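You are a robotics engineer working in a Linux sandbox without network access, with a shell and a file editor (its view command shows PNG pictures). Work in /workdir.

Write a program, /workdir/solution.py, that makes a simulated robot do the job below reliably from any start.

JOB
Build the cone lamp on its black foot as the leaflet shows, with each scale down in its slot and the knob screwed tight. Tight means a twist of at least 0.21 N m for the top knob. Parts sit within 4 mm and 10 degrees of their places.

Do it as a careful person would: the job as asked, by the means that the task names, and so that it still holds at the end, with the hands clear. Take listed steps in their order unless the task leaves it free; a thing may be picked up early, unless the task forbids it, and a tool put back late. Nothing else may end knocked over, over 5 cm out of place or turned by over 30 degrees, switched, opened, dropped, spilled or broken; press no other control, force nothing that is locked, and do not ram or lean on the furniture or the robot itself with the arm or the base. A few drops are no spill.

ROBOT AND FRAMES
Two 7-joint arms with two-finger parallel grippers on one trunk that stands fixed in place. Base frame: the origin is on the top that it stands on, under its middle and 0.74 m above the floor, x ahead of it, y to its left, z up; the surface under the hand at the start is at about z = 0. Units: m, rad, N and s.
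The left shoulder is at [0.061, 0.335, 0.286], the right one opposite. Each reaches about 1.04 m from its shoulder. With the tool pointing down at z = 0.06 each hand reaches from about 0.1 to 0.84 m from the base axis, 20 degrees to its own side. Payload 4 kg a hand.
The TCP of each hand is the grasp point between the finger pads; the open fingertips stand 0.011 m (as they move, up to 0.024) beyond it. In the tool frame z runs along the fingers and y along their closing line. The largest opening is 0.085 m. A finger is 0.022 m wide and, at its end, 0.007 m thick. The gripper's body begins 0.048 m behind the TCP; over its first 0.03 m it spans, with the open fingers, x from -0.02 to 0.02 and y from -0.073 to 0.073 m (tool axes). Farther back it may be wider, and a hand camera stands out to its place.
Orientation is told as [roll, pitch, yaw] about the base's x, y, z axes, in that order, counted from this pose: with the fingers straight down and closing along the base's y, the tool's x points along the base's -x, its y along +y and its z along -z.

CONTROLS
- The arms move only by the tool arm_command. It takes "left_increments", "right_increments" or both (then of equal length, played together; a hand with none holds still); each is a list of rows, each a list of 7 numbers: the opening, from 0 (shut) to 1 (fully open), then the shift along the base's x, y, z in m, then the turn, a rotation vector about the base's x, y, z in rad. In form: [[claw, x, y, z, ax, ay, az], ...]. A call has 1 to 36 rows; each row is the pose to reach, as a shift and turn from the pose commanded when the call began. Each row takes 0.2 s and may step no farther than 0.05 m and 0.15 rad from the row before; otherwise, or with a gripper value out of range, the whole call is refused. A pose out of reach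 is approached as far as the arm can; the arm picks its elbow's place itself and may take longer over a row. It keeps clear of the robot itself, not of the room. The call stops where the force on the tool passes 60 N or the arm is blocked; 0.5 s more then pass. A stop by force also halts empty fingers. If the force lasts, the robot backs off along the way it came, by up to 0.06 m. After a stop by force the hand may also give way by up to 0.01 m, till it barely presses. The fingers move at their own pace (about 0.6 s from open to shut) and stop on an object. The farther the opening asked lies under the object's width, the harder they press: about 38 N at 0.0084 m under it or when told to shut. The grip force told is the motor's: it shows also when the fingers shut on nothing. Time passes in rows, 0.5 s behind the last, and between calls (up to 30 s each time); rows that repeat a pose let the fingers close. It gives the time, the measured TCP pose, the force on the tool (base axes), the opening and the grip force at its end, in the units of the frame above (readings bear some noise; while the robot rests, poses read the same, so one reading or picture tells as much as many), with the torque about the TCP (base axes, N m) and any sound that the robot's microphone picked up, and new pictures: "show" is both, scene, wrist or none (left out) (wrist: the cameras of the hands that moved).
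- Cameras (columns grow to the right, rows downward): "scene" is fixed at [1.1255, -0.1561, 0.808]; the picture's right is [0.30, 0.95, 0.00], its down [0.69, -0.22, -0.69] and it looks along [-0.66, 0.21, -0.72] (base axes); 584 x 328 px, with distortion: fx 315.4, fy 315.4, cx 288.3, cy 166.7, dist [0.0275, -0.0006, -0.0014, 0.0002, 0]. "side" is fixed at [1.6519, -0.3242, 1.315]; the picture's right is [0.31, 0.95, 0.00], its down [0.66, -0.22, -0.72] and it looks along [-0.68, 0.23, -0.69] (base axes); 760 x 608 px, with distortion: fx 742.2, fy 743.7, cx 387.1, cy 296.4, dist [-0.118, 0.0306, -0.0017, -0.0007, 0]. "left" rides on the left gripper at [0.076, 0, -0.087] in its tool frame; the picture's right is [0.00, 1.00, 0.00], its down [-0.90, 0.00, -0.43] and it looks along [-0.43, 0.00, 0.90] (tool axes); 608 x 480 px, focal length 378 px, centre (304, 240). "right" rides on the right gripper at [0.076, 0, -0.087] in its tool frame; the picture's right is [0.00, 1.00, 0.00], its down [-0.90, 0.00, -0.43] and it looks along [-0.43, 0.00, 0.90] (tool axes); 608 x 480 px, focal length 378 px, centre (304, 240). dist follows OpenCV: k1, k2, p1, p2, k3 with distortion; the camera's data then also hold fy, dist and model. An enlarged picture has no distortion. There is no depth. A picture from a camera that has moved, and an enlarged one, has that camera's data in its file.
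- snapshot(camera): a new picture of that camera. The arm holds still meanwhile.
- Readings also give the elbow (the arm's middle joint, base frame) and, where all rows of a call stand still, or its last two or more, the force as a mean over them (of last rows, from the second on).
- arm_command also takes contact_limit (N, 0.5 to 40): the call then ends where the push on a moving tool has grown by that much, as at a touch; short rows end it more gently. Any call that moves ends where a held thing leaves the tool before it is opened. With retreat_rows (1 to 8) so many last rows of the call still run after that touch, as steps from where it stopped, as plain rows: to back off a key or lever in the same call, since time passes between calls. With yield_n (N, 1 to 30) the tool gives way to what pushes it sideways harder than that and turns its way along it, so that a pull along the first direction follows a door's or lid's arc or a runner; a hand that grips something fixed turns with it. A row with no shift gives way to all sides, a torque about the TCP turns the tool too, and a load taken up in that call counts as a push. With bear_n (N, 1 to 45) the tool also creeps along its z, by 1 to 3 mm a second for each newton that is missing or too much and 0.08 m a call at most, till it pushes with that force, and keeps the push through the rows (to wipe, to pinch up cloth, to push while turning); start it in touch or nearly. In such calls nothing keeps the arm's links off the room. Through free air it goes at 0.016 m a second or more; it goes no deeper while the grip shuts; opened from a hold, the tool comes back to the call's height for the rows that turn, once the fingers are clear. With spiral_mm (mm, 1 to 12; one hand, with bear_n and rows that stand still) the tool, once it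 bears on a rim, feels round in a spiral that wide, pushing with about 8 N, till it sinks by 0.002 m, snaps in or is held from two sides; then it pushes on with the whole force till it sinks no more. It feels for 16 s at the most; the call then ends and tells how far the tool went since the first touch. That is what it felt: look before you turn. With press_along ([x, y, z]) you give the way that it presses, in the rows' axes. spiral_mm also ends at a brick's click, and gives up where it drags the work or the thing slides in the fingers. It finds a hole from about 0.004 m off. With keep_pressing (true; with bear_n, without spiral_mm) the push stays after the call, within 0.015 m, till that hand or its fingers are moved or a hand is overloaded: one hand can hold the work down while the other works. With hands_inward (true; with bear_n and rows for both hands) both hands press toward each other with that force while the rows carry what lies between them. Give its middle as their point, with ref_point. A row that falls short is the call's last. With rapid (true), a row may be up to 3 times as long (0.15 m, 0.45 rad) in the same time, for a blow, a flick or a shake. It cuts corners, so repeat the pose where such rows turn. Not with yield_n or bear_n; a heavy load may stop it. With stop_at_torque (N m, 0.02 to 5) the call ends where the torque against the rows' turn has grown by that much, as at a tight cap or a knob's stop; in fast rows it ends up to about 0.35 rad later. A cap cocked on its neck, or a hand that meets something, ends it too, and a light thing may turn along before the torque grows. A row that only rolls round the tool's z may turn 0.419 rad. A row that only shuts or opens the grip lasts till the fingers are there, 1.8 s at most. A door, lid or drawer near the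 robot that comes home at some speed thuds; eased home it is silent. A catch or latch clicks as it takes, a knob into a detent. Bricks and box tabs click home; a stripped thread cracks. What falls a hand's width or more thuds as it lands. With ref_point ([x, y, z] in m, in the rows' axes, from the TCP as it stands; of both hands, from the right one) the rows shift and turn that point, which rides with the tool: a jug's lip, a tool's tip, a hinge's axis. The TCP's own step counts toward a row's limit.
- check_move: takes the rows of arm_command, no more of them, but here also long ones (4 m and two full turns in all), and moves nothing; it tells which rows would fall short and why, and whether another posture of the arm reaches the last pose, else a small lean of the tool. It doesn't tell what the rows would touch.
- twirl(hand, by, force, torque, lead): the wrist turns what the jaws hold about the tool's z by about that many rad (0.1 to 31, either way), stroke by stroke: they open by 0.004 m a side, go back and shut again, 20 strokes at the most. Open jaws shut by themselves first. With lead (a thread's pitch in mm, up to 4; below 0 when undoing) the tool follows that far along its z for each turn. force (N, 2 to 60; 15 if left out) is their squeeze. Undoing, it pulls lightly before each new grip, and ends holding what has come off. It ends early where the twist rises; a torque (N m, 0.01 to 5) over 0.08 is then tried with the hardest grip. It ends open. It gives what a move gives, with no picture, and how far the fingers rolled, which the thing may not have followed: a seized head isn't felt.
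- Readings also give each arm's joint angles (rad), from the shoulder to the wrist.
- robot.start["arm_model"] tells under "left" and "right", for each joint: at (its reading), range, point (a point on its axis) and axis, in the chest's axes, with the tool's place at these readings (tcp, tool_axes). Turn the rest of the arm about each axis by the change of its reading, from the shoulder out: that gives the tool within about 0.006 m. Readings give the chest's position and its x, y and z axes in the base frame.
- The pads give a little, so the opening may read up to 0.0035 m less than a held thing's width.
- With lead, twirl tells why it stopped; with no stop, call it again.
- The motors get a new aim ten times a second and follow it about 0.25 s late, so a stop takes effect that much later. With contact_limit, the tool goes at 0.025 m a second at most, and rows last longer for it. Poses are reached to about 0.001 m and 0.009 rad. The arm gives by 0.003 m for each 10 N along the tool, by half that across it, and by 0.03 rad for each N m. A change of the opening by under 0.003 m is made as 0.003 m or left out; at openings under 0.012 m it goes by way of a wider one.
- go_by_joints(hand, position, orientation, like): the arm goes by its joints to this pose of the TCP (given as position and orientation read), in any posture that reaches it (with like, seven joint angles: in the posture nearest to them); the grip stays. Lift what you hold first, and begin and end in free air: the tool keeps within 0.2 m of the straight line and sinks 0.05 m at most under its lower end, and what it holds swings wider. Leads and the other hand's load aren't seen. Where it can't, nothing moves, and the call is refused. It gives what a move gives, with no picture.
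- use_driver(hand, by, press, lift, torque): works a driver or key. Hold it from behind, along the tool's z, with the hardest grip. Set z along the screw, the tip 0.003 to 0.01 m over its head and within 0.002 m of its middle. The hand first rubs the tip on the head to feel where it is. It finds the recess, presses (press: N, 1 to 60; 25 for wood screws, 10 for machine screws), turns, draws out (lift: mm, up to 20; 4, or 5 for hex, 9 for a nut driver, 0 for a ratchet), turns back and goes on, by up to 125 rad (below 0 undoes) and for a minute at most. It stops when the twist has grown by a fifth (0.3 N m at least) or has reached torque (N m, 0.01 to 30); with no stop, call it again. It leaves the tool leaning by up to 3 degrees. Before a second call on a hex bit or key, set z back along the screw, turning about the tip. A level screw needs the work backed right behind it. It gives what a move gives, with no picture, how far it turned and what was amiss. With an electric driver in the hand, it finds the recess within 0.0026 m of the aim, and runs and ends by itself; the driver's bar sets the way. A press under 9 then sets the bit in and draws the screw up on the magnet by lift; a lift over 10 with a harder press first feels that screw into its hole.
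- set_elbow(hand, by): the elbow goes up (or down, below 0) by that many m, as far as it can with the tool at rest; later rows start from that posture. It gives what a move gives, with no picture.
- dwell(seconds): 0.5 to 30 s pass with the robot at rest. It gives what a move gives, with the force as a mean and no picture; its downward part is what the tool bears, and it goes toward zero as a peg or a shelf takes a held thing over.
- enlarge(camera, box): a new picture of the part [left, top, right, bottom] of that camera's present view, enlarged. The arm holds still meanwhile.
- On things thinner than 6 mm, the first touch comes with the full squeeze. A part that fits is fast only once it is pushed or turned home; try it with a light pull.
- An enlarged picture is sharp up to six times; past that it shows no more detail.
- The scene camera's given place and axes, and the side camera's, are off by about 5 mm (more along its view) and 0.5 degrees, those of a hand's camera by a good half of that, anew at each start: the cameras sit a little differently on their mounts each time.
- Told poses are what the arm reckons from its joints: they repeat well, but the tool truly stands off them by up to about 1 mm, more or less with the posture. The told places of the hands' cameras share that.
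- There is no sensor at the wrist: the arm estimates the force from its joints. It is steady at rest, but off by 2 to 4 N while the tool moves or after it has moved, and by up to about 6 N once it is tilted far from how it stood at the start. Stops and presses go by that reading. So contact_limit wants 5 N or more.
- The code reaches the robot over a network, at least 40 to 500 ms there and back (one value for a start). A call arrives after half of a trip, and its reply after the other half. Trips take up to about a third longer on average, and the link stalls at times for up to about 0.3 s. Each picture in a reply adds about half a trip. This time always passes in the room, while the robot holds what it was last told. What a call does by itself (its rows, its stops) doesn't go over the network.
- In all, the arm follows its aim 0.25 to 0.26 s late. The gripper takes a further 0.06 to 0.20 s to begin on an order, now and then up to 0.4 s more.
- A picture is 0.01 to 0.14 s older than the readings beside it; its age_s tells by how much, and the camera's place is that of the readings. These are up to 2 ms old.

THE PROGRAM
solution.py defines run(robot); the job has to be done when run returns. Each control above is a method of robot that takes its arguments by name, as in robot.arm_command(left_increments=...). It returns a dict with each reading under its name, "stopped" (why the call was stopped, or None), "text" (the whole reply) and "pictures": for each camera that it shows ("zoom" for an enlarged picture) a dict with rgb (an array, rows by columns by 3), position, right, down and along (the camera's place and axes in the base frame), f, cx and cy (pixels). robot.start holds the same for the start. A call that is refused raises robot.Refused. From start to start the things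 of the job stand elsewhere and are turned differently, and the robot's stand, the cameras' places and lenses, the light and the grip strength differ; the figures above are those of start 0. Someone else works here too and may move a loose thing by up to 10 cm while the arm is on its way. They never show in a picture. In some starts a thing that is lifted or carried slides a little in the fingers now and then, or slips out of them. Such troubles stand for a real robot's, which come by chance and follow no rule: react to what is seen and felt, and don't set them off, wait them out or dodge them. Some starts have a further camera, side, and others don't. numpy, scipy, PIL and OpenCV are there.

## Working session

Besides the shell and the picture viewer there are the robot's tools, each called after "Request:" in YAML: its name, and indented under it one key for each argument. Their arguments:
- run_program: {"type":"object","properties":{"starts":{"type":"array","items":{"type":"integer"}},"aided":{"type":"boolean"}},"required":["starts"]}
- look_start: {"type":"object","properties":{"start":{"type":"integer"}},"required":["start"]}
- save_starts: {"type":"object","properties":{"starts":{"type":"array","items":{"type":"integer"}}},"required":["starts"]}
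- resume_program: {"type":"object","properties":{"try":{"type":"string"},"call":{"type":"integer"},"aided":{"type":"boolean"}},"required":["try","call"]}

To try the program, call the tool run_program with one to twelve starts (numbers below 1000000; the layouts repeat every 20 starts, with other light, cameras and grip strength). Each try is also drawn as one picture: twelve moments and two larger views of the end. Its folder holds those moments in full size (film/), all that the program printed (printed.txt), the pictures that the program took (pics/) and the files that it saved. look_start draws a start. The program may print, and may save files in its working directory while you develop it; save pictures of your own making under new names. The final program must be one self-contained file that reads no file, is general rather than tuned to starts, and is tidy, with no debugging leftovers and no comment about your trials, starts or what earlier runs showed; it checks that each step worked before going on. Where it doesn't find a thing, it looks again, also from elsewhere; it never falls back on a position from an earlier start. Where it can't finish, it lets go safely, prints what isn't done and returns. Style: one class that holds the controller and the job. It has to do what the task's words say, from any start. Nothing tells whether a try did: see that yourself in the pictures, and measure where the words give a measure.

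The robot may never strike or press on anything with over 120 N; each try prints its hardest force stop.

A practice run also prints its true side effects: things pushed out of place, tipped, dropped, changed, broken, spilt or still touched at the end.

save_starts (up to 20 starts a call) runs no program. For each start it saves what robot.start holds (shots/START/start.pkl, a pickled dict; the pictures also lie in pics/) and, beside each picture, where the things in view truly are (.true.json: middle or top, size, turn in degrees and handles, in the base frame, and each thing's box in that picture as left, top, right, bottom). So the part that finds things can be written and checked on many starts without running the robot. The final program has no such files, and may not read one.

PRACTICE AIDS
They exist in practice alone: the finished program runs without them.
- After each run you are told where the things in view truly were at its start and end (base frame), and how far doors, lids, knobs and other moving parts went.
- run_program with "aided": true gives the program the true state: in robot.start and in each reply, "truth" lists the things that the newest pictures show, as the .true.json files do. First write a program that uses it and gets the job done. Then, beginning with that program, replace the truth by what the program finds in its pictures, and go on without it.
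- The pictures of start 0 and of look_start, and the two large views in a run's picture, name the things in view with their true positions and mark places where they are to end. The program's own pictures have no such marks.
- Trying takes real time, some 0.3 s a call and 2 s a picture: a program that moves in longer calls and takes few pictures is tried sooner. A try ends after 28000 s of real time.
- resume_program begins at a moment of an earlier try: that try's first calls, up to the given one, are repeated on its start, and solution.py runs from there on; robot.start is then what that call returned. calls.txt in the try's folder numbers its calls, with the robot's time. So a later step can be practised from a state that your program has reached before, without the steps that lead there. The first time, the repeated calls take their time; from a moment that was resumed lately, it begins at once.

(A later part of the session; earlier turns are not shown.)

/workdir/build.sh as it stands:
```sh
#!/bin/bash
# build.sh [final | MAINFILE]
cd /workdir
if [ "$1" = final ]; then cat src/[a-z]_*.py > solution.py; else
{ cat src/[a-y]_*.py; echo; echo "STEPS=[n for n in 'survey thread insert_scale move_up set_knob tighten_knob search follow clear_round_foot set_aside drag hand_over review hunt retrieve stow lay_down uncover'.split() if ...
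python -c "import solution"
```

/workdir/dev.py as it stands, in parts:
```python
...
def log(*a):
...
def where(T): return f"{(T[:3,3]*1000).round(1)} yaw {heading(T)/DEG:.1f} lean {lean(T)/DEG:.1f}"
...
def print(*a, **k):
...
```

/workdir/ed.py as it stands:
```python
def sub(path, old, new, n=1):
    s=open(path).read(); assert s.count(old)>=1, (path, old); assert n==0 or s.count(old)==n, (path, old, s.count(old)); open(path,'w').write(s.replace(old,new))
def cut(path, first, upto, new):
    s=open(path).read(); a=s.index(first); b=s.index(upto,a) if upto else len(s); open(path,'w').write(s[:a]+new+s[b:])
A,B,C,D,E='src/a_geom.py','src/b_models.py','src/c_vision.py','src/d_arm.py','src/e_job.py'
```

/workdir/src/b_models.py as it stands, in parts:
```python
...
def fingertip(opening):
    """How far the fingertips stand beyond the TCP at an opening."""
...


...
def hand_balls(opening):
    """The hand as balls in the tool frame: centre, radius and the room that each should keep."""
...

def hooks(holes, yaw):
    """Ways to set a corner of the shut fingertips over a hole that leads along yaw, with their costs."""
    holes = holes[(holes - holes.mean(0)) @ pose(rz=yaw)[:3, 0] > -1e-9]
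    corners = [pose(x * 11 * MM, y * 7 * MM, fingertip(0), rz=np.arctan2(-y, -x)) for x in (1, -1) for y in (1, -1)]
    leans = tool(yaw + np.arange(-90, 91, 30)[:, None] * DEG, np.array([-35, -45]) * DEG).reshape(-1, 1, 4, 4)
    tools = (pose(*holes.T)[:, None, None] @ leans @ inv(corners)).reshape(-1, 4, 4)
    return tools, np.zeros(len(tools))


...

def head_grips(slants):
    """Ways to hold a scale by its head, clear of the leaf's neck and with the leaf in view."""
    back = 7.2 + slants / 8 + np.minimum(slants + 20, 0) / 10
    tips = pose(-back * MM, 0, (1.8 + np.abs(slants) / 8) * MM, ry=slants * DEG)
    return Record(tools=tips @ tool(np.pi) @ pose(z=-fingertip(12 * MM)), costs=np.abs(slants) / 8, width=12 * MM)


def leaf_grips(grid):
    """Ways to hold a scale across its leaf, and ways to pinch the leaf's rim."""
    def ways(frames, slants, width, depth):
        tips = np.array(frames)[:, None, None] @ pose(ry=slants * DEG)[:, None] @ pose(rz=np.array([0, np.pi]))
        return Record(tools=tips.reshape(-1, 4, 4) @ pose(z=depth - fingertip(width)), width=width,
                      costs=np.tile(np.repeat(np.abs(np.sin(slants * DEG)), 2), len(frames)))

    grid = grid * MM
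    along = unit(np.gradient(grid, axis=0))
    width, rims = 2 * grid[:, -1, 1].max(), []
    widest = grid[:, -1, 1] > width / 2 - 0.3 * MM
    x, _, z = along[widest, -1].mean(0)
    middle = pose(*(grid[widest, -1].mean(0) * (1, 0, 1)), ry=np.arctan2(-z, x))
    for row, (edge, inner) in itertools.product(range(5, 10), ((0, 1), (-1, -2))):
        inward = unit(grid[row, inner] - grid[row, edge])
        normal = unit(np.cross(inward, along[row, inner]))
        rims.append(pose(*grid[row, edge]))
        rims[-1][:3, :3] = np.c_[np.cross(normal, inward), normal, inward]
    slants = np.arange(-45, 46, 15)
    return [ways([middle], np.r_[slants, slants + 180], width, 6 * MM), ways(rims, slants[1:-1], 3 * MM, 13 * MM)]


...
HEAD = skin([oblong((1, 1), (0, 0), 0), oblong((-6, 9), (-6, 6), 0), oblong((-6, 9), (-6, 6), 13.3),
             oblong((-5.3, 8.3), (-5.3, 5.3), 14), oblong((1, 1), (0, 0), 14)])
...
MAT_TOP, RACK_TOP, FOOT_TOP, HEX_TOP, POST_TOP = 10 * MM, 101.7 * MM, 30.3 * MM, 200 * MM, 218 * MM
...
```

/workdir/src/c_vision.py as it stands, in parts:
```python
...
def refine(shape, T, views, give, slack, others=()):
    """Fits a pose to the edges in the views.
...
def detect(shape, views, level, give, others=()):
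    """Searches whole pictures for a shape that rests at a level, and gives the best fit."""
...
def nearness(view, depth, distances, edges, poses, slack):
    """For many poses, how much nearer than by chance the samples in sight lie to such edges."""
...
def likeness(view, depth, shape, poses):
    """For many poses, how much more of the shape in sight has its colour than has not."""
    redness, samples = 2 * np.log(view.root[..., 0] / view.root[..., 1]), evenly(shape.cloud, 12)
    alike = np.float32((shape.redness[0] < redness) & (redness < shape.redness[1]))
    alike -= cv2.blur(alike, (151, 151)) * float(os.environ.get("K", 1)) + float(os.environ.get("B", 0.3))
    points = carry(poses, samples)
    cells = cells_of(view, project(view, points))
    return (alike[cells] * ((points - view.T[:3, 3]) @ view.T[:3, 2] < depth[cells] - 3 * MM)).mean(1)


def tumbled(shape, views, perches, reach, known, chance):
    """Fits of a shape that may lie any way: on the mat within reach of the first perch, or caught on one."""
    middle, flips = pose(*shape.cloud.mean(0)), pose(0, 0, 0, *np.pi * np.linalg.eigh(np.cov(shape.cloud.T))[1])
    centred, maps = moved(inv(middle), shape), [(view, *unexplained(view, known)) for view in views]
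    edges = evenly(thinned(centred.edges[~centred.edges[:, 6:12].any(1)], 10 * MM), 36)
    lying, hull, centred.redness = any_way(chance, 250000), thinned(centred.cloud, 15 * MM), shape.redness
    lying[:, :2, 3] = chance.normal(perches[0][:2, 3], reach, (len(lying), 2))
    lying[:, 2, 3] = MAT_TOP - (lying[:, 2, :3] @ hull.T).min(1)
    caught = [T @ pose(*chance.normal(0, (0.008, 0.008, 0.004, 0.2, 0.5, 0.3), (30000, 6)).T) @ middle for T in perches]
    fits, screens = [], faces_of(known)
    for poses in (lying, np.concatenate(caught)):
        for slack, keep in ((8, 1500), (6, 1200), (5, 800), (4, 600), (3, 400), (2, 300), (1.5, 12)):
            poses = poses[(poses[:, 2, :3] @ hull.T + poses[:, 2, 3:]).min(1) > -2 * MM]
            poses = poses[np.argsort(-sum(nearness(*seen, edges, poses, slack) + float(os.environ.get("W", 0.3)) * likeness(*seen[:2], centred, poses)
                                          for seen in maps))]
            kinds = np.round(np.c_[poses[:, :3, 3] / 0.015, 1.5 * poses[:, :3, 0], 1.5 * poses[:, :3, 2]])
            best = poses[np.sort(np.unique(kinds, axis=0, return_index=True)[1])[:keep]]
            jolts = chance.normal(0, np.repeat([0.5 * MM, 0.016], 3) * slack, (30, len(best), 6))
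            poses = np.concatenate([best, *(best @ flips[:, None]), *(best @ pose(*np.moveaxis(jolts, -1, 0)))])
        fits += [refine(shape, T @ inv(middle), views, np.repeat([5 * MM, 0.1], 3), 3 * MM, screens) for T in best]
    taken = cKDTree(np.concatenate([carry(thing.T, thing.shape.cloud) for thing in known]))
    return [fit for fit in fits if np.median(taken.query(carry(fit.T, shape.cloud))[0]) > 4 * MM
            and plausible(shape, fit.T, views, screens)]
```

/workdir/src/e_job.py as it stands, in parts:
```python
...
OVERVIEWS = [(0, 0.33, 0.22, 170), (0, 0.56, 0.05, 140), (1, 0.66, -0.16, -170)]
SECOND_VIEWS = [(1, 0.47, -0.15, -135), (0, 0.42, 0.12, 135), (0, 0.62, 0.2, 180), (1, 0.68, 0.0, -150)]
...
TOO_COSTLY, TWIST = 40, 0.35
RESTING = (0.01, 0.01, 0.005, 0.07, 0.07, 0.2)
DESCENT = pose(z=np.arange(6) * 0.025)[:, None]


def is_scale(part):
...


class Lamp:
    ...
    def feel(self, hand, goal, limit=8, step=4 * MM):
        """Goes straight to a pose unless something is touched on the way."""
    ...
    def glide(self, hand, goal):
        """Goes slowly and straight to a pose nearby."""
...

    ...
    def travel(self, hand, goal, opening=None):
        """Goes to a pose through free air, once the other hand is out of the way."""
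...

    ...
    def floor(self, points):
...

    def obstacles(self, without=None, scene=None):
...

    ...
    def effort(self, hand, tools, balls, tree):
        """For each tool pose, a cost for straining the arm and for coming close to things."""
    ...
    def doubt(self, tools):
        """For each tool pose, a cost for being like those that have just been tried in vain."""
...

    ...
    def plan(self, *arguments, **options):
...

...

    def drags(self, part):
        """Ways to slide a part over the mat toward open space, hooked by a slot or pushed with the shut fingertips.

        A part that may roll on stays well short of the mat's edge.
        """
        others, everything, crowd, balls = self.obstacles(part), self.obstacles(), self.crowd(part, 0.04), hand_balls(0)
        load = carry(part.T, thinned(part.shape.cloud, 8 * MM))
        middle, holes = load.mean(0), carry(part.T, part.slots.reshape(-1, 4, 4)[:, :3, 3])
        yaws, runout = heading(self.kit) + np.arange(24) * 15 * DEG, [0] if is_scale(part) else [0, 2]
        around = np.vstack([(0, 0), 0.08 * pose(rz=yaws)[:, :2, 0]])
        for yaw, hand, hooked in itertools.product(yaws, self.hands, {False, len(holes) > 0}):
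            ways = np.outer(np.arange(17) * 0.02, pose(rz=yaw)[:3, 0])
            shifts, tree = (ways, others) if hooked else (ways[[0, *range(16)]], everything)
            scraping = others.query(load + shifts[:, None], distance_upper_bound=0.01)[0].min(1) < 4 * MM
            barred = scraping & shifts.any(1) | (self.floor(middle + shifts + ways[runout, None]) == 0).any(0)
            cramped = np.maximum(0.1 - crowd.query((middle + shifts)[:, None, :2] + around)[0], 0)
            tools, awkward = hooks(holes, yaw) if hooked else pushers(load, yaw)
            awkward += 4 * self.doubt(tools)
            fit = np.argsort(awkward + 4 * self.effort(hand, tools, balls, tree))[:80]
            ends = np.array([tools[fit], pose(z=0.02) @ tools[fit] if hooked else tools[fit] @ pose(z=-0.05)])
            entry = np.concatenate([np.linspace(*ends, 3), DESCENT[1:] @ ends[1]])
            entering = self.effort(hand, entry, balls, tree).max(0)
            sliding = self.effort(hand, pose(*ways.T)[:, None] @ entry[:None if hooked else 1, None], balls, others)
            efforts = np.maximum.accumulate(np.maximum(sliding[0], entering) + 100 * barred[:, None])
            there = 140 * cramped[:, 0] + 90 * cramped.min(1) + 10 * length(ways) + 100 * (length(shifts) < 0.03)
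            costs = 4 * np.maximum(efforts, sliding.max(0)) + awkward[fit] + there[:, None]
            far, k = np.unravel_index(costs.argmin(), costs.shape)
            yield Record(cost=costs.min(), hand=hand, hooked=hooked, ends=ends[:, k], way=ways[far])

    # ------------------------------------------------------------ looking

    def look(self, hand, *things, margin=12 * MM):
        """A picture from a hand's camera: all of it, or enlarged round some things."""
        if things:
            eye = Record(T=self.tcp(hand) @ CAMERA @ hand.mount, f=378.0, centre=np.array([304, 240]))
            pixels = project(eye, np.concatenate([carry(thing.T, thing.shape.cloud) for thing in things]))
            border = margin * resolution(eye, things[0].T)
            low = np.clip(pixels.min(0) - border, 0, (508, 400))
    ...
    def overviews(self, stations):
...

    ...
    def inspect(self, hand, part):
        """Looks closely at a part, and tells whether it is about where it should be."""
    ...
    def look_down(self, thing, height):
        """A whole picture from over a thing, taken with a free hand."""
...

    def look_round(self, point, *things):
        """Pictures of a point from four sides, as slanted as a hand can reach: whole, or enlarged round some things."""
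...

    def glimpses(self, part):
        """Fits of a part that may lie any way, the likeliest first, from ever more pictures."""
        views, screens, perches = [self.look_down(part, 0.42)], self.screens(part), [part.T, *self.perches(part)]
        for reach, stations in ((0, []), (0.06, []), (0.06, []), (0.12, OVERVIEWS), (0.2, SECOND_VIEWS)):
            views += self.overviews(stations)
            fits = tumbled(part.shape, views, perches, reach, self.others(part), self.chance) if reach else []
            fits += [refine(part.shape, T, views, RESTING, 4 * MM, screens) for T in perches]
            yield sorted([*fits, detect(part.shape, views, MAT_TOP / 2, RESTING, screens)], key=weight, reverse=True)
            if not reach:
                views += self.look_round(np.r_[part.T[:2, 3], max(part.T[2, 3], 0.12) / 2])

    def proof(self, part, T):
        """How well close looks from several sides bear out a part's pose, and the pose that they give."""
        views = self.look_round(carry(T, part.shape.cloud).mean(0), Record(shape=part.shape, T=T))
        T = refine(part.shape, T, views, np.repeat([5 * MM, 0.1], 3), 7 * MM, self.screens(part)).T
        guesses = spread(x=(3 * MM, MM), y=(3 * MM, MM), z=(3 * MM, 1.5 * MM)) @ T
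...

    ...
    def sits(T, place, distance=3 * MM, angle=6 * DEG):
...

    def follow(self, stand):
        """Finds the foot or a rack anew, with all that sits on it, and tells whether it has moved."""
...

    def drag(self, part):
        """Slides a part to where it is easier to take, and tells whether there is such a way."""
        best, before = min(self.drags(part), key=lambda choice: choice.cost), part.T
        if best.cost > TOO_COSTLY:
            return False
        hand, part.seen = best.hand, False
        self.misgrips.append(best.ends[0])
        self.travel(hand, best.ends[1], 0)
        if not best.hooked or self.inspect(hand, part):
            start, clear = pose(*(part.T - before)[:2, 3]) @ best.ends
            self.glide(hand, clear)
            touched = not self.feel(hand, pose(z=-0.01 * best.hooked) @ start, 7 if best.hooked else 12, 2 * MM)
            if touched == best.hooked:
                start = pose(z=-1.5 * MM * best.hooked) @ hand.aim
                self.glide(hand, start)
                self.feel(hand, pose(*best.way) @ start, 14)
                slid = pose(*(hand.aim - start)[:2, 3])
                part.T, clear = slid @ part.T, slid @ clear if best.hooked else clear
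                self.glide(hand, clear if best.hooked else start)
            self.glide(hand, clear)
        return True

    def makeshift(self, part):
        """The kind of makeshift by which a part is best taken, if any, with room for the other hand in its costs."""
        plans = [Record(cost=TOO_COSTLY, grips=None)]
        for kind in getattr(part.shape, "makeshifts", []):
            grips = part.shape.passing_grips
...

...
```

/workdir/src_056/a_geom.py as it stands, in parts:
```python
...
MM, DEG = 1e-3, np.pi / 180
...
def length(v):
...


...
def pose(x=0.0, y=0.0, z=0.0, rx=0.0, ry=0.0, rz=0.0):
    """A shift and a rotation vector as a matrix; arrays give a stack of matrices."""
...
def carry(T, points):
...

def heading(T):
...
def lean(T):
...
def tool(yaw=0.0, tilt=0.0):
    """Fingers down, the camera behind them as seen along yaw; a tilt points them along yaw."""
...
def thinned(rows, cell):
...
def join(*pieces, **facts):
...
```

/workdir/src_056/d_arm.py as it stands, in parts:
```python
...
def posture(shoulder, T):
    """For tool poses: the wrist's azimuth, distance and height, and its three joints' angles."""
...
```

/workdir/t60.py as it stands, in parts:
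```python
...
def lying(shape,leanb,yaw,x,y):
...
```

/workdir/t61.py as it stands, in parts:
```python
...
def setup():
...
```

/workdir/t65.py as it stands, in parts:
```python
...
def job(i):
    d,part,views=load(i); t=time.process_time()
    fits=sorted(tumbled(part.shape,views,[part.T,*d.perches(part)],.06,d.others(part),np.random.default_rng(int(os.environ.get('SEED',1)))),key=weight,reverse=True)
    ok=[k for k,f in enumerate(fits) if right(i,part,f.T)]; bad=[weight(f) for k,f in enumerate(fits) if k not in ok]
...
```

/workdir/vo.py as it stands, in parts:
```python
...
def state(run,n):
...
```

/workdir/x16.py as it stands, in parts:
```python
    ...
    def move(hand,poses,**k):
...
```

View /workdir/v/a.png

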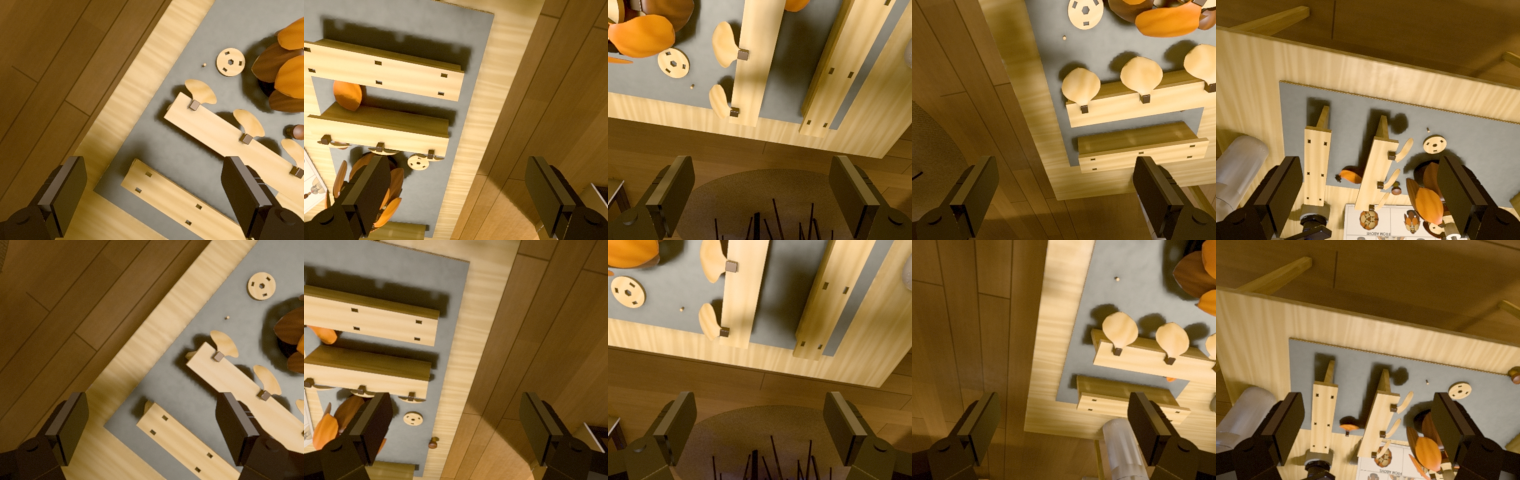

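```bash
cd /workdir && cat > e64.py <<'E'
from ed import *
sub(C,' * float(os.environ.get("K", 1)) + float(os.environ.get("B", 0.3))',' + 0.3')
sub(C,'''            poses = poses[np.argsort(-sum(nearness(*seen, edges, poses, slack) + float(os.environ.get("W", 0.3)) * likeness(*seen[:2], centred, poses)
                                          for seen in maps))]
''','''            scores = [nearness(*seen, edges, poses, slack) + 0.7 * likeness(*seen[:2], centred, poses) for seen in maps]
            poses = poses[np.argsort(-sum(scores))]
''')
cut(B,"def hooks(","def head_grips",'''def hooks(holes):
    """Ways to set a corner of the shut fingertips over one of the foremost holes of a thing that is to go along x."""
    corners = [pose(x * 11 * MM, y * 7 * MM, fingertip(0), rz=np.arctan2(-y, -x)) for x in (1, -1) for y in (1, -1)]
    leans = tool(np.arange(-90, 91, 30)[:, None] * DEG, np.array([-35, -45]) * DEG).reshape(-1, 1, 4, 4)
    foremost = holes[holes[:, 0] > holes[:, 0].mean() - 1e-9]
    tools = (pose(*foremost.T)[:, None, None] @ leans @ inv(corners)).reshape(-1, 4, 4)
    return Record(tools=tools, costs=np.zeros(len(tools)), gaps=np.zeros(len(tools)))


def pushers(points, lanes):
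    """Ways to set the shut fingertips on the ground a gap behind a thing, to push along x in one of some lanes."""
    lane, gap, turn, tilt = np.array(list(itertools.product(
        lanes, (0.009, 0.021), np.arange(12) * 30 * DEG, np.array([0, -8, -14, -25, 25, -45, 45, -62]) * DEG))).T
    rear = np.where(np.abs(points[:, 1] - lane[:, None]) < 0.012, points[:, 0], 0).min(1)
    half = np.hypot(11 * np.cos(turn), 7 * np.sin(turn)) * MM
    tips = pose(rear - half - gap, lane, (3 + 11 * np.abs(np.sin(tilt))) * MM)
    return Record(tools=tips @ tool(turn, tilt) @ pose(z=-fingertip(0)), gaps=gap,
                  costs=3 - np.cos(4 * turn) + 4 * np.abs(lane - lanes[0]) / np.ptp(lanes))


''')
cut(E,"    def drags(self, part):","    # ------------------------------------------------------------ looking",'''    def slides(self, part):
        """How a part can slide: a frame under its weight with x along the push, the lanes to push in, and its steps.

        A scale's weight is in its head, round which it swivels when its leaf is pushed.
        """
        middle = carry(part.T, part.shape.cloud).mean(0)
        heavy = carry(part.T, HEAD.cloud).mean(0) if is_scale(part) else middle
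        x, y, _ = middle - heavy
        for yaw in heading(self.kit) + np.arange(24) * 15 * DEG:
            yield pose(*heavy[:2], MAT_TOP, rz=yaw), (0, -6 * MM, 6 * MM), pose(x=np.arange(12) * 0.025)
        for sense in (1, -1) * is_scale(part):
            yield (pose(*heavy[:2], MAT_TOP, rz=np.arctan2(y, x) + sense * np.pi / 2),
                   -sense * np.hypot(x, y) * np.array([1.4, 1.1, 1.7, 2]), pose(rz=sense * np.arange(16) * 10 * DEG))

    def drags(self, part):
        """Ways to slide a part over the mat toward open space, hooked by a slot or pushed with the shut fingertips."""
        others, everything, crowd, balls = self.obstacles(part), self.obstacles(), self.crowd(part, 0.04), hand_balls(0)
        load, holes = thinned(part.shape.cloud, 8 * MM), part.slots.reshape(-1, 4, 4)[:, :3, 3]
        around = np.vstack([(0, 0), 0.08 * pose(rz=np.arange(24) * 15 * DEG)[:, :2, 0]])
        runout = np.array([(0, 0, 0), (0 if is_scale(part) else 0.04, 0, 0)])
        for (frame, lanes, steps), hooked in itertools.product(self.slides(part), {False, len(holes) > 0}):
            poses, tree = frame @ steps @ inv(frame) @ part.T, others if hooked else everything
            room = others.query(carry(poses, load), distance_upper_bound=0.01)[0].min(1)
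            barred = (room < min(4 * MM, room[0])) | (self.floor(carry(frame @ steps, runout)) == 0).any(1)
            cramped = np.maximum(0.1 - crowd.query(carry(poses, load).mean(1)[:, None, :2] + around)[0], 0)
            ending = 140 * cramped[:, 0] + 90 * cramped.min(1) + 0.25 * np.arange(len(steps))
            seen = inv(frame) @ part.T
            means, choices = hooks(carry(seen, holes)) if hooked else pushers(carry(seen, load), lanes), []
            for hand in self.hands:
                awkward = means.costs + 4 * self.doubt(frame @ means.tools)
                fit = np.argsort(awkward + 4 * self.effort(hand, frame @ means.tools, balls, tree))[:80]
                starts = frame @ means.tools[fit]
                clear = pose(z=0.02) @ starts if hooked else starts @ pose(z=-0.05)
                entry = np.concatenate([np.linspace(starts, clear, 3), DESCENT[1:] @ clear])
                tips = (means.tools[fit] @ pose(z=fingertip(0)))[:, :3, 3]
                ways = carry(frame @ steps, tips + np.outer(means.gaps[fit], (1, 0, 0))) - carry(frame, tips)
                ways = pose(*np.moveaxis(ways, -1, 0))
                sliding = self.effort(hand, ways @ entry[:None if hooked else 1, None], balls, others)
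                efforts = np.maximum(sliding[0], self.effort(hand, entry, balls, tree).max(0)) + 100 * barred[:, None]
                costs = 4 * np.maximum(np.maximum.accumulate(efforts), sliding.max(0)) + awkward[fit] + ending[:, None]
                choices.append([Record(cost=costs[far, k], hand=hand, hooked=hooked, ends=entry[[0, 2], k],
                                       ways=ways[:far + 1, k], poses=poses[:far + 1])
                                for far, k in enumerate(costs.argmin(1))][2:])
            yield from (min(pair, key=lambda choice: choice.cost) for pair in zip(*choices))

    def best_drag(self, part):
        """The best way to slide a part, if any, counting in how well it can be taken afterward."""
        best, least, before = None, np.inf, part.T
        kinds = [getattr(part.shape, "steep_grips", part.shape.grips), *getattr(part.shape, "makeshifts", [])]
        for choice in sorted(self.drags(part), key=lambda choice: choice.cost)[:60]:
            if choice.cost < min(least, TOO_COSTLY):
                part.T = choice.poses[-1]
                total = choice.cost + min(15, *(self.plan(part, part.T[None], 0.03, kind).cost for kind in kinds))
                best, least = (choice, total) if total < least else (best, least)
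        part.T = before
        return best

''')
cut(E,"    def drag(self, part):","    def makeshift(self",'''    def drag(self, part):
        """Slides a part to where it is easier to take, and tells whether there is such a way."""
        best = self.best_drag(part)
        if not best:
            return False
        hand, part.origin, part.seen = best.hand, part.T, False
        self.misgrips.append(best.ends[0])
        self.travel(hand, best.ends[1], 0)
        if not best.hooked or self.inspect(hand, part):
            start, clear = pose(*(part.T - part.origin)[:2, 3]) @ best.ends
            self.glide(hand, clear)
            touched = not self.feel(hand, pose(z=-0.01 * best.hooked) @ start, 7 if best.hooked else 12, 2 * MM)
            if touched == best.hooked:
                start = pose(z=-1.5 * MM * best.hooked) @ hand.aim
                self.glide(hand, start)
                self.move(hand, best.ways @ start, contact_limit=14)
                far = length((best.ways @ start - hand.aim)[:, :3, 3]).argmin()
                part.T = best.poses[far]
                if best.hooked:
                    clear = pose(*(hand.aim - start)[:2, 3]) @ clear
                else:
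                    self.move(hand, np.array([*best.ways[:far][::-1] @ start, start]))
            self.glide(hand, clear)
        return True

''')
cut(E,"    def glimpses(self, part):","    def proof(self",'''    def glimpses(self, part):
        """Fits of a part that may lie any way, the likeliest first, from ever more pictures."""
        views, screens, perches = [self.look_down(part, 0.42)], self.screens(part), [part.T, *self.perches(part)]
        for spot, reach, stations in ((part.T, 0, []), (part.T, 0.06, []), (part.origin, 0.08, []),
                                      (part.T, 0.12, OVERVIEWS), (part.T, 0.2, SECOND_VIEWS)):
            fits = []
            if reach:
                views += self.overviews(stations) or self.look_round(np.r_[spot[:2, 3], max(spot[2, 3], 0.12) / 2])
                fits = tumbled(part.shape, views, spot[:2, 3], reach, perches, self.others(part), self.chance)
            fits += [refine(part.shape, T, views, RESTING, 4 * MM, screens) for T in perches]
            yield sorted([*fits, detect(part.shape, views, MAT_TOP / 2, RESTING, screens)], key=weight, reverse=True)

''')
sub(C,"def tumbled(shape, views, perches, reach, known, chance):","def tumbled(shape, views, spot, reach, perches, known, chance):")
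sub(C,"on the mat within reach of the first perch, or caught on one.","on the mat within reach of a spot, or caught on a perch.")
sub(C,"chance.normal(perches[0][:2, 3], reach","chance.normal(spot, reach")
E
python e64.py; sed -i 's/tumbled(part.shape,views,\[part.T,\*d.perches(part)\],.06,/tumbled(part.shape,views,part.T[:2,3],.06,[part.T,*d.perches(part)],/' t65.py
cat > t66.py <<'E'
from t65 import *
import re
def chain(d,part):
    out=[]
    for k in range(4):
        if min(d.plan(part,part.T[None],.03,g).cost for g in (part.shape.steep_grips,))<TOO_COSTLY or d.makeshift(part): return out+['OK']
        b=d.best_drag(part)
        if not b: return out+['X']
        c=inv(d.kit)@b.poses[-1]@inv(part.T)@d.kit; w=(b.poses[-1]-part.T)[:3,3]@d.kit[:3,:3]*1000
        out.append(f"{b.cost:.0f}{b.hand.name[0]}"+(f"r{heading(c)/DEG:.0f}" if abs(heading(c))>.01 else f"({w[0]:.0f},{w[1]:.0f})")); part.T=b.poses[-1]
    return out
def job(a):
    d=state(*a); part=[s for s in sum(d.scales,[]) if not s.seat][0]; d.misgrips=[]; t=time.process_time()
    K=inv(d.kit)@part.T; m=carry(K,part.shape.cloud).mean(0)-K[:3,3]
    return f"{a[0][9:]}/{a[1]} {(K[:2,3]*1000).round()} leaf {np.arctan2(m[1],m[0])/DEG:.0f} lean {lean(K)/DEG:.0f}: {' '.join(chain(d,part))} {time.process_time()-t:.0f}s"
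if __name__=='__main__':
    cases=[]
    for f in sorted(glob.glob('runs/057*/log.txt'))+['runs/051_start125/log.txt','runs/050_start130/log.txt']:
        run=f.split('/')[1]; last=None
        for n in sorted(int(s.split('state')[-1][:-4]) for s in glob.glob(f'runs/{run}/state*')):
            d=state(run,n); p=[s for s in sum(d.scales,[]) if not s.seat and getattr(s,'seen',True) and 0<s.T[2,3]<.07]
            if p and (last is None or not d.sits(p[0].T,last,.01,.3)): cases.append((run,n)); last=p[0].T
    with mp.Pool(2) as p:
        for r in p.imap(job,cases): print(r,flush=True)
E
timeout 570 python t66.py 2>&1 | tail -30
```

```text
241/645 [-223.  -33.] leaf -101 lean 142: 30r(0,-50) X 17s
243/546 [-215. -102.] leaf -175 lean 143: 21rr20 24rr20 26lr20 X 39s
243/712 [-217. -103.] leaf -111 lean 142: 34lr-30 26rr20 38lr-20 26rr20 38s
243/834 [-217. -101.] leaf -140 lean 142: 24lr-20 22lr-20 OK 24s
243/902 [-218.  -98.] leaf 151 lean 143: 25rr-20 X 17s
243/980 [-215. -109.] leaf -137 lean 142: 26lr20 32lr-40 OK 18s
243/1226 [-220.  -60.] leaf 117 lean 90: 26r(-0,-50) X 16s
243/1306 [-216. -101.] leaf 130 lean 90: 27rr-20 X 16s
243/1385 [-213. -140.] leaf 149 lean 91: 28lr-20 X 14s
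243/1455 [-205. -165.] leaf 179 lean 90: 20l(-50,-0) 23l(-50,-0) X 19s
243/1525 [-226. -186.] leaf -139 lean 145: X 5s
244/443 [-210.   41.] leaf 142 lean 90: 32r(-0,100) OK 10s
245/441 [-214.    9.] leaf 127 lean 142: 27lr20 24rr-20 27lr20 24rr-20 40s
245/684 [-247.  -41.] leaf 72 lean 142: 15r(-0,175) OK 10s
245/850 [-227.  -76.] leaf 102 lean 142: 25r(0,-50) X 17s
246/468 [-204. -122.] leaf 164 lean 179: X 7s
125/534 [-217.   -4.] leaf -150 lean 142: 24rr20 X 17s
125/604 [-223.   42.] leaf -104 lean 142: 28r(-0,-50) 31r(-0,-50) X 29s
130/519 [ 95. -76.] leaf 126 lean 140: 6r(75,130) OK 8s
```

```bash
cd /workdir && cat > t67.py <<'E'
from t61 import *
def job(a):
    leanb,hx,y=a; d,part=setup(); s=''
    for yaw in range(150,211,5):
        T=lying(part.shape,leanb,yaw,0,0); T[:2,3]=hx,y; part.T=d.kit@T
        m=d.makeshift(part); s+='.' if not m else 'w' if m.width>.01 else 'p'
    return s
if __name__=='__main__':
    for hx in (-.21,-.225):
        with mp.Pool(2) as p: print(hx,p.map(job,[(142,hx,y) for y in (-.12,-.1,-.07,-.03,0.02,.07)],1),flush=True)
E
python t67.py; sed -i 's/    slants = np.arange(-45, 46, 15)/    slants = np.array([-45, -30, -15, -7, 0, 7, 15, 30, 45])/' src/b_models.py; python t67.py
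```

```text
-0.21 ['...........ww', '...w........w', '...wwwwwww...', '...wwwwwww...', '...wwwwwww...', '..pppppppw...']
-0.225 ['...wwwwwwwwww', '...wwwwwwwww.', '...wwwwwww...', '...wwwwwww...', '..pwwwwwww...', 'ppppppppww...']
-0.21 ['...........ww', '...w........w', '...wwwwwww...', '...wwwwwww...', '...wwwwwww...', '..pppppppw...']
-0.225 ['...wwwwwwwwww', '...wwwwwwwww.', '...wwwwwww...', '...wwwwwww...', '..pwwwwwww...', 'ppppppppww...']
```

```bash
cd /workdir && sed -i 's/    slants = np.array(\[-45, -30, -15, -7, 0, 7, 15, 30, 45\])/    slants = np.arange(-45, 46, 15)/' src/b_models.py; python - <<'E'
from ed import *
sub(E,'''                total = choice.cost + min(15, *(self.plan(part, part.T[None], 0.03, kind).cost for kind in kinds))
''','''                in_vain = 15 if self.sits(part.T, before, 1) else 30
                total = choice.cost + min(in_vain, *(self.plan(part, part.T[None], 0.03, kind).cost for kind in kinds))
''')
sub('t66.py',"d.misgrips=[];","d.misgrips=[]; d.things=d.others(*[s for s in d.scales[1] if s.seat is d.racks[1] and part.shape is s.shape]);")
E
timeout 570 python t66.py 2>&1 | tail -30
```

```text
241/645 [-223.  -33.] leaf -101 lean 142: 30r(0,-50) X 16s
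243/546 [-215. -102.] leaf -175 lean 143: 23rr-20 OK 12s
243/712 [-217. -103.] leaf -111 lean 142: 34lr-30 26rr20 38lr-20 26rr20 32s
243/834 [-217. -101.] leaf -140 lean 142: 24lr-20 22lr-20 OK 20s
243/902 [-218.  -98.] leaf 151 lean 143: 25rr-20 X 15s
243/980 [-215. -109.] leaf -137 lean 142: 26lr20 35lr-50 OK 19s
243/1226 [-220.  -60.] leaf 117 lean 90: 26r(-0,-50) X 16s
243/1306 [-216. -101.] leaf 130 lean 90: 36r(13,-48) 23l(-50,-0) 32l(50,-0) 23l(-50,-0) 32s
243/1385 [-213. -140.] leaf 149 lean 91: 28lr-20 X 15s
243/1455 [-205. -165.] leaf 179 lean 90: 20l(-50,-0) 23l(-50,-0) X 20s
243/1525 [-226. -186.] leaf -139 lean 145: X 6s
244/443 [-210.   41.] leaf 142 lean 90: 32r(-0,100) OK 12s
245/441 [-214.    9.] leaf 127 lean 142: 35r(0,-50) 36r(-0,-50) X 31s
245/684 [-247.  -41.] leaf 72 lean 142: 15r(-0,175) OK 10s
245/850 [-227.  -76.] leaf 102 lean 142: 25r(0,-50) X 18s
246/468 [-204. -122.] leaf 164 lean 179: X 8s
125/534 [-217.   -4.] leaf -150 lean 142: 27rr-20 OK 11s
125/604 [-223.   42.] leaf -104 lean 142: 28r(-0,-50) 31r(-0,-50) X 29s
130/519 [ 95. -76.] leaf 126 lean 140: 6r(75,130) OK 8s
```

```bash
cd /workdir && python - <<'E'
from ed import *
sub(B,"np.arange(12) * 30 * DEG, np.array([0, -8","np.arange(24) * 15 * DEG, np.array([0, -8")
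sub(B,"(0.009, 0.021)","(0.007, 0.02)")
cut(E,"        middle = carry(part.T, part.shape.cloud).mean(0)\n        heavy","    def drags(",'''        middle = carry(part.T, (HEAD if is_scale(part) else part.shape).cloud).mean(0)
        frames = pose(*middle[:2], MAT_TOP, rz=heading(self.kit) + np.arange(24) * 15 * DEG)
        for frame in frames:
            yield frame, (0, -6 * MM, 6 * MM), pose(x=np.arange(12) * 0.025)
        for side in (1, -1) * is_scale(part):
            reaches = (side * carry(inv(frames) @ part.T, part.shape.cloud)[..., 1]).max(1)
            yield (frames[reaches.argmax()], side * reaches.max() * np.array([0.7, 0.55, 0.82, 0.94]),
                   pose(rz=-side * np.arange(16) * 10 * DEG))

''')
E
timeout 575 python t66.py 2>&1 | tail -30
```

```text
241/645 [-223.  -33.] leaf -101 lean 142: 30r(0,-50) 32lr-30 26lr-20 22rr-20 47s
243/546 [-215. -102.] leaf -175 lean 143: 22lr-20 OK 17s
243/712 [-217. -103.] leaf -111 lean 142: 35lr-30 32lr-20 26rr-20 OK 37s
243/834 [-217. -101.] leaf -140 lean 142: 36lr-30 OK 11s
243/902 [-218.  -98.] leaf 151 lean 143: 25rr-20 36rr20 25rr-20 36rr20 42s
243/980 [-215. -109.] leaf -137 lean 142: 28lr-20 OK 11s
243/1226 [-220.  -60.] leaf 117 lean 90: 26r(-0,-50) 37l(13,-48) 21l(-50,0) 30rr-20 35s
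243/1306 [-216. -101.] leaf 130 lean 90: 31r(13,-48) 23l(-50,-0) 34l(50,-0) 23l(-50,-0) 37s
243/1385 [-213. -140.] leaf 149 lean 91: 26rr-20 X 17s
243/1455 [-205. -165.] leaf 179 lean 90: 20l(-50,-0) 23l(-50,-0) X 27s
243/1525 [-226. -186.] leaf -139 lean 145: X 6s
244/443 [-210.   41.] leaf 142 lean 90: 32r(-0,100) OK 16s
245/441 [-214.    9.] leaf 127 lean 142: 35r(0,-50) 36r(-0,-50) X 38s
245/684 [-247.  -41.] leaf 72 lean 142: 15r(-0,175) OK 13s
245/850 [-227.  -76.] leaf 102 lean 142: 25r(0,-50) X 22s
246/468 [-204. -122.] leaf 164 lean 179: X 10s
125/534 [-217.   -4.] leaf -150 lean 142: 24rr-20 OK 14s
125/604 [-223.   42.] leaf -104 lean 142: 28r(-0,-50) 31r(-0,-50) X 37s
130/519 [ 95. -76.] leaf 126 lean 140: 6r(75,130) OK 11s
```

```bash
cd /workdir && cat > t68.py <<'E'
from t65 import *
for a in (('057_start245',441),('057_start245',850),('051_start125',604)):
    d=state(*a); part=[s for s in sum(d.scales,[]) if not s.seat][0]; d.misgrips=[]; d.things=d.others(*[s for s in d.scales[1] if s.seat is d.racks[1]])
    load=thinned(part.shape.cloud,8*MM); tree=d.obstacles(); others=d.obstacles(part); balls=hand_balls(0)
    print(a)
    for frame,lanes,steps in list(d.slides(part))[-2:]:
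        m=pushers(carry(inv(frame)@part.T,load),lanes); T=frame@m.tools
        room=others.query(carry(frame@steps@inv(frame)@part.T,load),distance_upper_bound=.01)[0].min(1)
        print(' push',round(heading(inv(d.kit)@frame)/DEG),'room',(room[:6]*1000).round(1))
        for name,t in (('all',tree),('others',others)):
            c=np.min([d.effort(h,T,balls,t) for h in d.hands],0).reshape(4,-1); tips=(inv(d.kit)@T@pose(z=fingertip(0))).reshape(4,-1,4,4)
            print('   ',name,[(round(c[k].min()),*(tips[k,c[k].argmin(),:2,3]*1000).round().astype(int).tolist()) for k in range(4)])
E
python t68.py
```

```text
('057_start245', 441)
 push 30 room [6.1 3.6 0.4 2.4 0.9 0.7]
    all [(3, -286, 28), (2, -292, 11), (2, -287, 39), (2, -289, 49)]
    others [(1, -286, 29), (0, -281, 17), (2, -287, 39), (2, -289, 49)]
 push -150 room [6.1 6.3 5.4 5.3 6.1 7.5]
    all [(1, -205, 75), (67, -198, 65), (1, -212, 82), (0, -213, 93)]
    others [(1, -205, 75), (67, -198, 65), (1, -212, 82), (0, -213, 93)]
('057_start245', 850)
 push 15 room [9.5 1.6 1.3 1.7 0.6 1.1]
    all [(2, -287, -37), (3, -296, -52), (2, -287, -27), (1, -284, -16)]
    others [(2, -287, -37), (1, -284, -49), (2, -287, -27), (1, -284, -16)]
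 push -165 room [9.5 inf inf inf inf inf]
    all [(68, -179, -8), (74, -176, -20), (70, -185, 1), (71, -207, 5)]
    others [(68, -179, -8), (74, -176, -20), (70, -185, 1), (71, -207, 5)]
('051_start125', 604)
 push 165 room [4.9 inf inf inf inf inf]
    all [(56, -178, -25), (58, -173, -14), (73, -180, -35), (70, -203, -39)]
    others [(56, -178, -25), (58, -173, -14), (73, -180, -35), (70, -203, -39)]
 push -15 room [4.9 2.1 1.3 1.  1.  1.1]
    all [(0, -284, 3), (1, -294, 18), (1, -285, -7), (1, -279, -18)]
    others [(0, -284, 3), (0, -281, 15), (1, -285, -7), (1, -280, -18)]
```

```bash
cd /workdir && cat > e65.py <<'E'
from ed import *
cut(B,"def hooks(","def head_grips",'''def hooks(holes):
    """Ways to set a corner of the shut fingertips over one of the foremost holes of a thing that is to go along x."""
    corners = [pose(x * 11 * MM, y * 7 * MM, fingertip(0), rz=np.arctan2(-y, -x)) for x in (1, -1) for y in (1, -1)]
    leans = tool(np.arange(-90, 91, 30)[:, None] * DEG, np.array([-35, -45]) * DEG).reshape(-1, 1, 4, 4)
    foremost = holes[holes[:, 0] > holes[:, 0].mean() - 1e-9]
    tools = (pose(*foremost.T)[:, None, None] @ leans @ inv(corners)).reshape(-1, 4, 4)
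    return Record(hooked=True, tools=tools, clear=pose(z=0.02) @ tools, gaps=np.zeros(len(tools)),
                  costs=np.zeros(len(tools)))


def rear(points, lane):
    return points[np.abs(points[:, 1] - lane) < 0.01, 0].min()


def pushers(points, lane):
    """Ways to set the shut fingertips just over the ground, a gap behind a thing, to push along x in a lane."""
    gap, turn, tilt = np.array(list(itertools.product(
        (0.008, 0.02), np.arange(24) * 15 * DEG, np.array([0, -8, -14, -25, 25, -45, 45, -62]) * DEG))).T
    half = np.hypot(11 * np.cos(turn), 7 * np.sin(turn)) * MM
    tips = pose(rear(points, lane) - half - gap, lane, (3 + 11 * np.abs(np.sin(tilt))) * MM)
    tools = tips @ tool(turn, tilt) @ pose(z=-fingertip(0))
    return Record(hooked=False, tools=tools, clear=tools @ pose(z=-0.05), gaps=gap, costs=3 - np.cos(4 * turn))


def swivels(points, lane, ways):
    """How a thing with its weight at the origin gives way to a finger in a lane: it turns rather than slides."""
    steps, turns = [pose()], pose(rz=np.array(sorted(range(-30, 31, 3), key=abs)) * DEG)
    for way in ways[1:]:
        options = (pose(x=ways[:2])[:, None] @ steps[-1] @ turns).reshape(-1, 4, 4)
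        room = length(carry(options, points)[..., :2] - (rear(points, lane) + way - 9 * MM, lane)).min(1)
        steps.append(options[np.minimum(room, 8.5 * MM).argmax()])
    return np.array(steps)


''')
cut(E,"    def slides(self, part):","    # ------------------------------------------------------------ looking",'''    def shoves(self, part):
        """Frames under a part's weight with x along a push, each with the means to push and the steps that follow."""
        middle = carry(part.T, (HEAD if is_scale(part) else part.shape).cloud).mean(0)
        for frame in pose(*middle[:2], MAT_TOP, rz=heading(self.kit) + np.arange(24) * 15 * DEG):
            points = carry(inv(frame) @ part.T, thinned(part.shape.cloud, 6 * MM))
            if is_scale(part):
                for lane in LANES[(points[:, 1].min() < LANES) & (LANES < points[:, 1].max())]:
                    yield frame, pushers(points, lane), swivels(points, lane, WAYS)
            else:
                yield frame, pushers(points, 0), pose(x=WAYS)
            if len(part.slots):
                yield frame, hooks(carry(inv(frame) @ part.T, part.slots[:, :3, 3])), pose(x=WAYS)

    def drags(self, part):
        """Ways to slide a part over the mat toward open space; one that may roll stays well short of the mat's edge."""
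        others, everything, crowd, balls = self.obstacles(part), self.obstacles(), self.crowd(part, 0.04), hand_balls(0)
        load, runout = thinned(part.shape.cloud, 8 * MM), np.array([(0, 0, 0), (0 if is_scale(part) else 0.04, 0, 0)])
        around = np.vstack([(0, 0), 0.08 * pose(rz=np.arange(12) * 30 * DEG)[:, :2, 0]])
        for (frame, means, steps), hand in itertools.product(self.shoves(part), self.hands):
            tree, awkward = others if means.hooked else everything, means.costs + 4 * self.doubt(frame @ means.tools)
            starting = awkward + 4 * self.effort(hand, frame @ means.tools, balls, tree)
            if starting.min() > TOO_COSTLY:
                continue
            fit, poses = np.argsort(starting)[:50], frame @ steps @ inv(frame) @ part.T
            room = others.query(carry(poses, load), distance_upper_bound=0.01)[0].min(1)
            barred = (room < min(4 * MM, room[0]) - MM) | (self.floor(carry(frame @ steps, runout)) == 0).any(1)
            cramped = np.maximum(0.1 - crowd.query(carry(poses, load).mean(1)[:, None, :2] + around)[0], 0)
            ending = 140 * cramped[:, 0] + 90 * cramped.min(1) + 10 * WAYS
            ends = frame @ np.array([means.tools[fit], means.clear[fit]])
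            entry = np.concatenate([np.linspace(*ends, 3), DESCENT[1:] @ ends[1]])
            ways = pose(*np.multiply.outer(frame[:3, 0], WAYS[:, None] + means.gaps[fit]))
            sliding = self.effort(hand, ways @ entry[:None if means.hooked else 1, None], balls, others)
            efforts = np.maximum(sliding[0], self.effort(hand, entry, balls, tree).max(0)) + 100 * barred[:, None]
            costs = 4 * np.maximum(np.maximum.accumulate(efforts), sliding.max(0)) + awkward[fit] + ending[:, None]
            for far, k in enumerate(costs.argmin(1)):
                if costs[far, k] < TOO_COSTLY and not self.sits(poses[far], part.T, 0.03, 18 * DEG):
                    yield Record(cost=costs[far, k], hand=hand, hooked=means.hooked, ends=ends[:, k],
                                 ways=ways[:far + 1, k], poses=poses[:far + 1])

    def best_drag(self, part):
        """The best way to slide a part, if any, counting in how well it can be taken afterward."""
        kinds = [getattr(part.shape, "steep_grips", part.shape.grips), *getattr(part.shape, "makeshifts", [])]
        best, least, tried = None, np.inf, [part.T]
        for choice in sorted(self.drags(part), key=lambda choice: choice.cost):
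            part.T = choice.poses[-1]
            if choice.cost < least and not any(self.sits(part.T, T, 0.02, 12 * DEG) for T in tried):
                tried.append(part.T)
                total = choice.cost + min(20, *(self.plan(part, part.T[None], 0.03, kind).cost for kind in kinds))
                best, least = (choice, total) if total < least else (best, least)
        part.T = tried[0]
        return best

''')
cut(E,"                self.move(hand, best.ways @ start, contact_limit=14)","            self.glide(hand, clear)\n        return True",'''                self.feel(hand, best.ways[-1] @ start, 14)
                slid = pose(*(hand.aim - start)[:2, 3])
                part.T = best.poses[length((best.ways - slid)[:, :2, 3]).argmin()]
                clear = slid @ clear if best.hooked else clear
                self.glide(hand, clear if best.hooked else start)
''')
sub(E,"DESCENT = pose(z=np.arange(6) * 0.025)[:, None]\n","DESCENT = pose(z=np.arange(6) * 0.025)[:, None]\nLANES, WAYS = np.array([-48, -32, -20, -8, 0, 8, 20, 32, 48]) * MM, np.arange(22) * 0.0125\n")
sub('t66.py','''+(f"r{heading(c)/DEG:.0f}" if abs(heading(c))>.01 else f"({w[0]:.0f},{w[1]:.0f})"))''','''+f"({w[0]:.0f},{w[1]:.0f},{heading(c)/DEG:.0f}d)")''')
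E
python e65.py; timeout 575 python t66.py 2>&1 | tail -30
```

```text
241/645 [-223.  -33.] leaf -101 lean 142: 24r(0,-50,0d) 39l(-1,1,-18d) 24l(-2,3,-51d) OK 84s
243/546 [-215. -102.] leaf -175 lean 143: 21r(1,-2,30d) 23r(1,-1,21d) 23l(-1,2,-30d) 24r(1,-1,18d) 98s
243/712 [-217. -103.] leaf -111 lean 142: 29l(-2,2,-33d) 22r(1,-1,18d) 25r(1,-1,18d) 30l(-2,1,-33d) 97s
243/834 [-217. -101.] leaf -140 lean 142: 23r(1,-1,18d) 28l(-1,1,-18d) 23r(1,-1,18d) 28l(-1,1,-18d) 106s
243/902 [-218.  -98.] leaf 151 lean 143: 19r(-1,-1,18d) OK 23s
243/980 [-215. -109.] leaf -137 lean 142: 24l(2,-1,30d) OK 26s
243/1226 [-220.  -60.] leaf 117 lean 90: 20r(-8,1,54d) 20l(-0,37,-0d) 19r(-0,37,-0d) 20r(3,1,-21d) 75s
243/1306 [-216. -101.] leaf 130 lean 90: 23r(-4,0,24d) 20r(-5,-2,33d) 20l(3,2,-24d) 20r(-3,-1,21d) 97s
243/1385 [-213. -140.] leaf 149 lean 91: 20r(-8,-5,66d) 22l(1,2,-18d) 26l(3,2,-27d) 23l(4,1,-24d) 77s
243/1455 [-205. -165.] leaf 179 lean 90: 18l(-37,-0,-0d) 19l(-37,0,-0d) 14l(-3,-3,27d) 18r(-1,-3,21d) 53s
243/1525 [-226. -186.] leaf -139 lean 145: X 10s
244/443 [-210.   41.] leaf 142 lean 90: 22r(-0,100,-0d) OK 26s
245/441 [-214.    9.] leaf 127 lean 142: 20r(-2,-3,51d) OK 34s
245/684 [-247.  -41.] leaf 72 lean 142: 14l(-0,213,-0d) OK 29s
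245/850 [-227.  -76.] leaf 102 lean 142: 20r(-3,-2,45d) 16l(0,250,-0d) OK 48s
246/468 [-204. -122.] leaf 164 lean 179: 29r(-0,-0,-30d) 33l(-0,-0,-21d) 29l(-0,-0,-30d) X 99s
125/534 [-217.   -4.] leaf -150 lean 142: 20r(-0,2,-33d) OK 25s
125/604 [-223.   42.] leaf -104 lean 142: 19r(-3,104,-69d) OK 28s
130/519 [ 95. -76.] leaf 126 lean 140: 4r(75,130,0d) OK 22s
```

```bash
cd /workdir; cat > x17.py <<'E'
def MAIN(d):
    h=d.hands[1]; kit=pose(.4674,0,0,rz=-45*DEG)
    d.travel(h,kit@pose(-.258,0,.26)@tool(np.pi),0)
    for x,y,tilt in ((-.258,-.1,0),(-.258,-.14,0),(-.222,-.1,-10),(-.222,-.14,-10),(-.222,-.16,-14),(-.258,-.16,-14)):
        T=kit@pose(x,y,.04)@tool(np.pi,tilt*DEG)
        row=[0,*(T-h.aim)[:3,3],*Rotation.from_matrix(T[:3,:3]@h.aim[:3,:3].T).as_rotvec()]
        r=d.robot.check_move(right_increments=[row])
        print(x,y,tilt,round(posture(h.shoulder,T)[0],2),r['text'][:160].replace('\n',' '))
E
./build.sh x17.py
```

```text
(no output)
```

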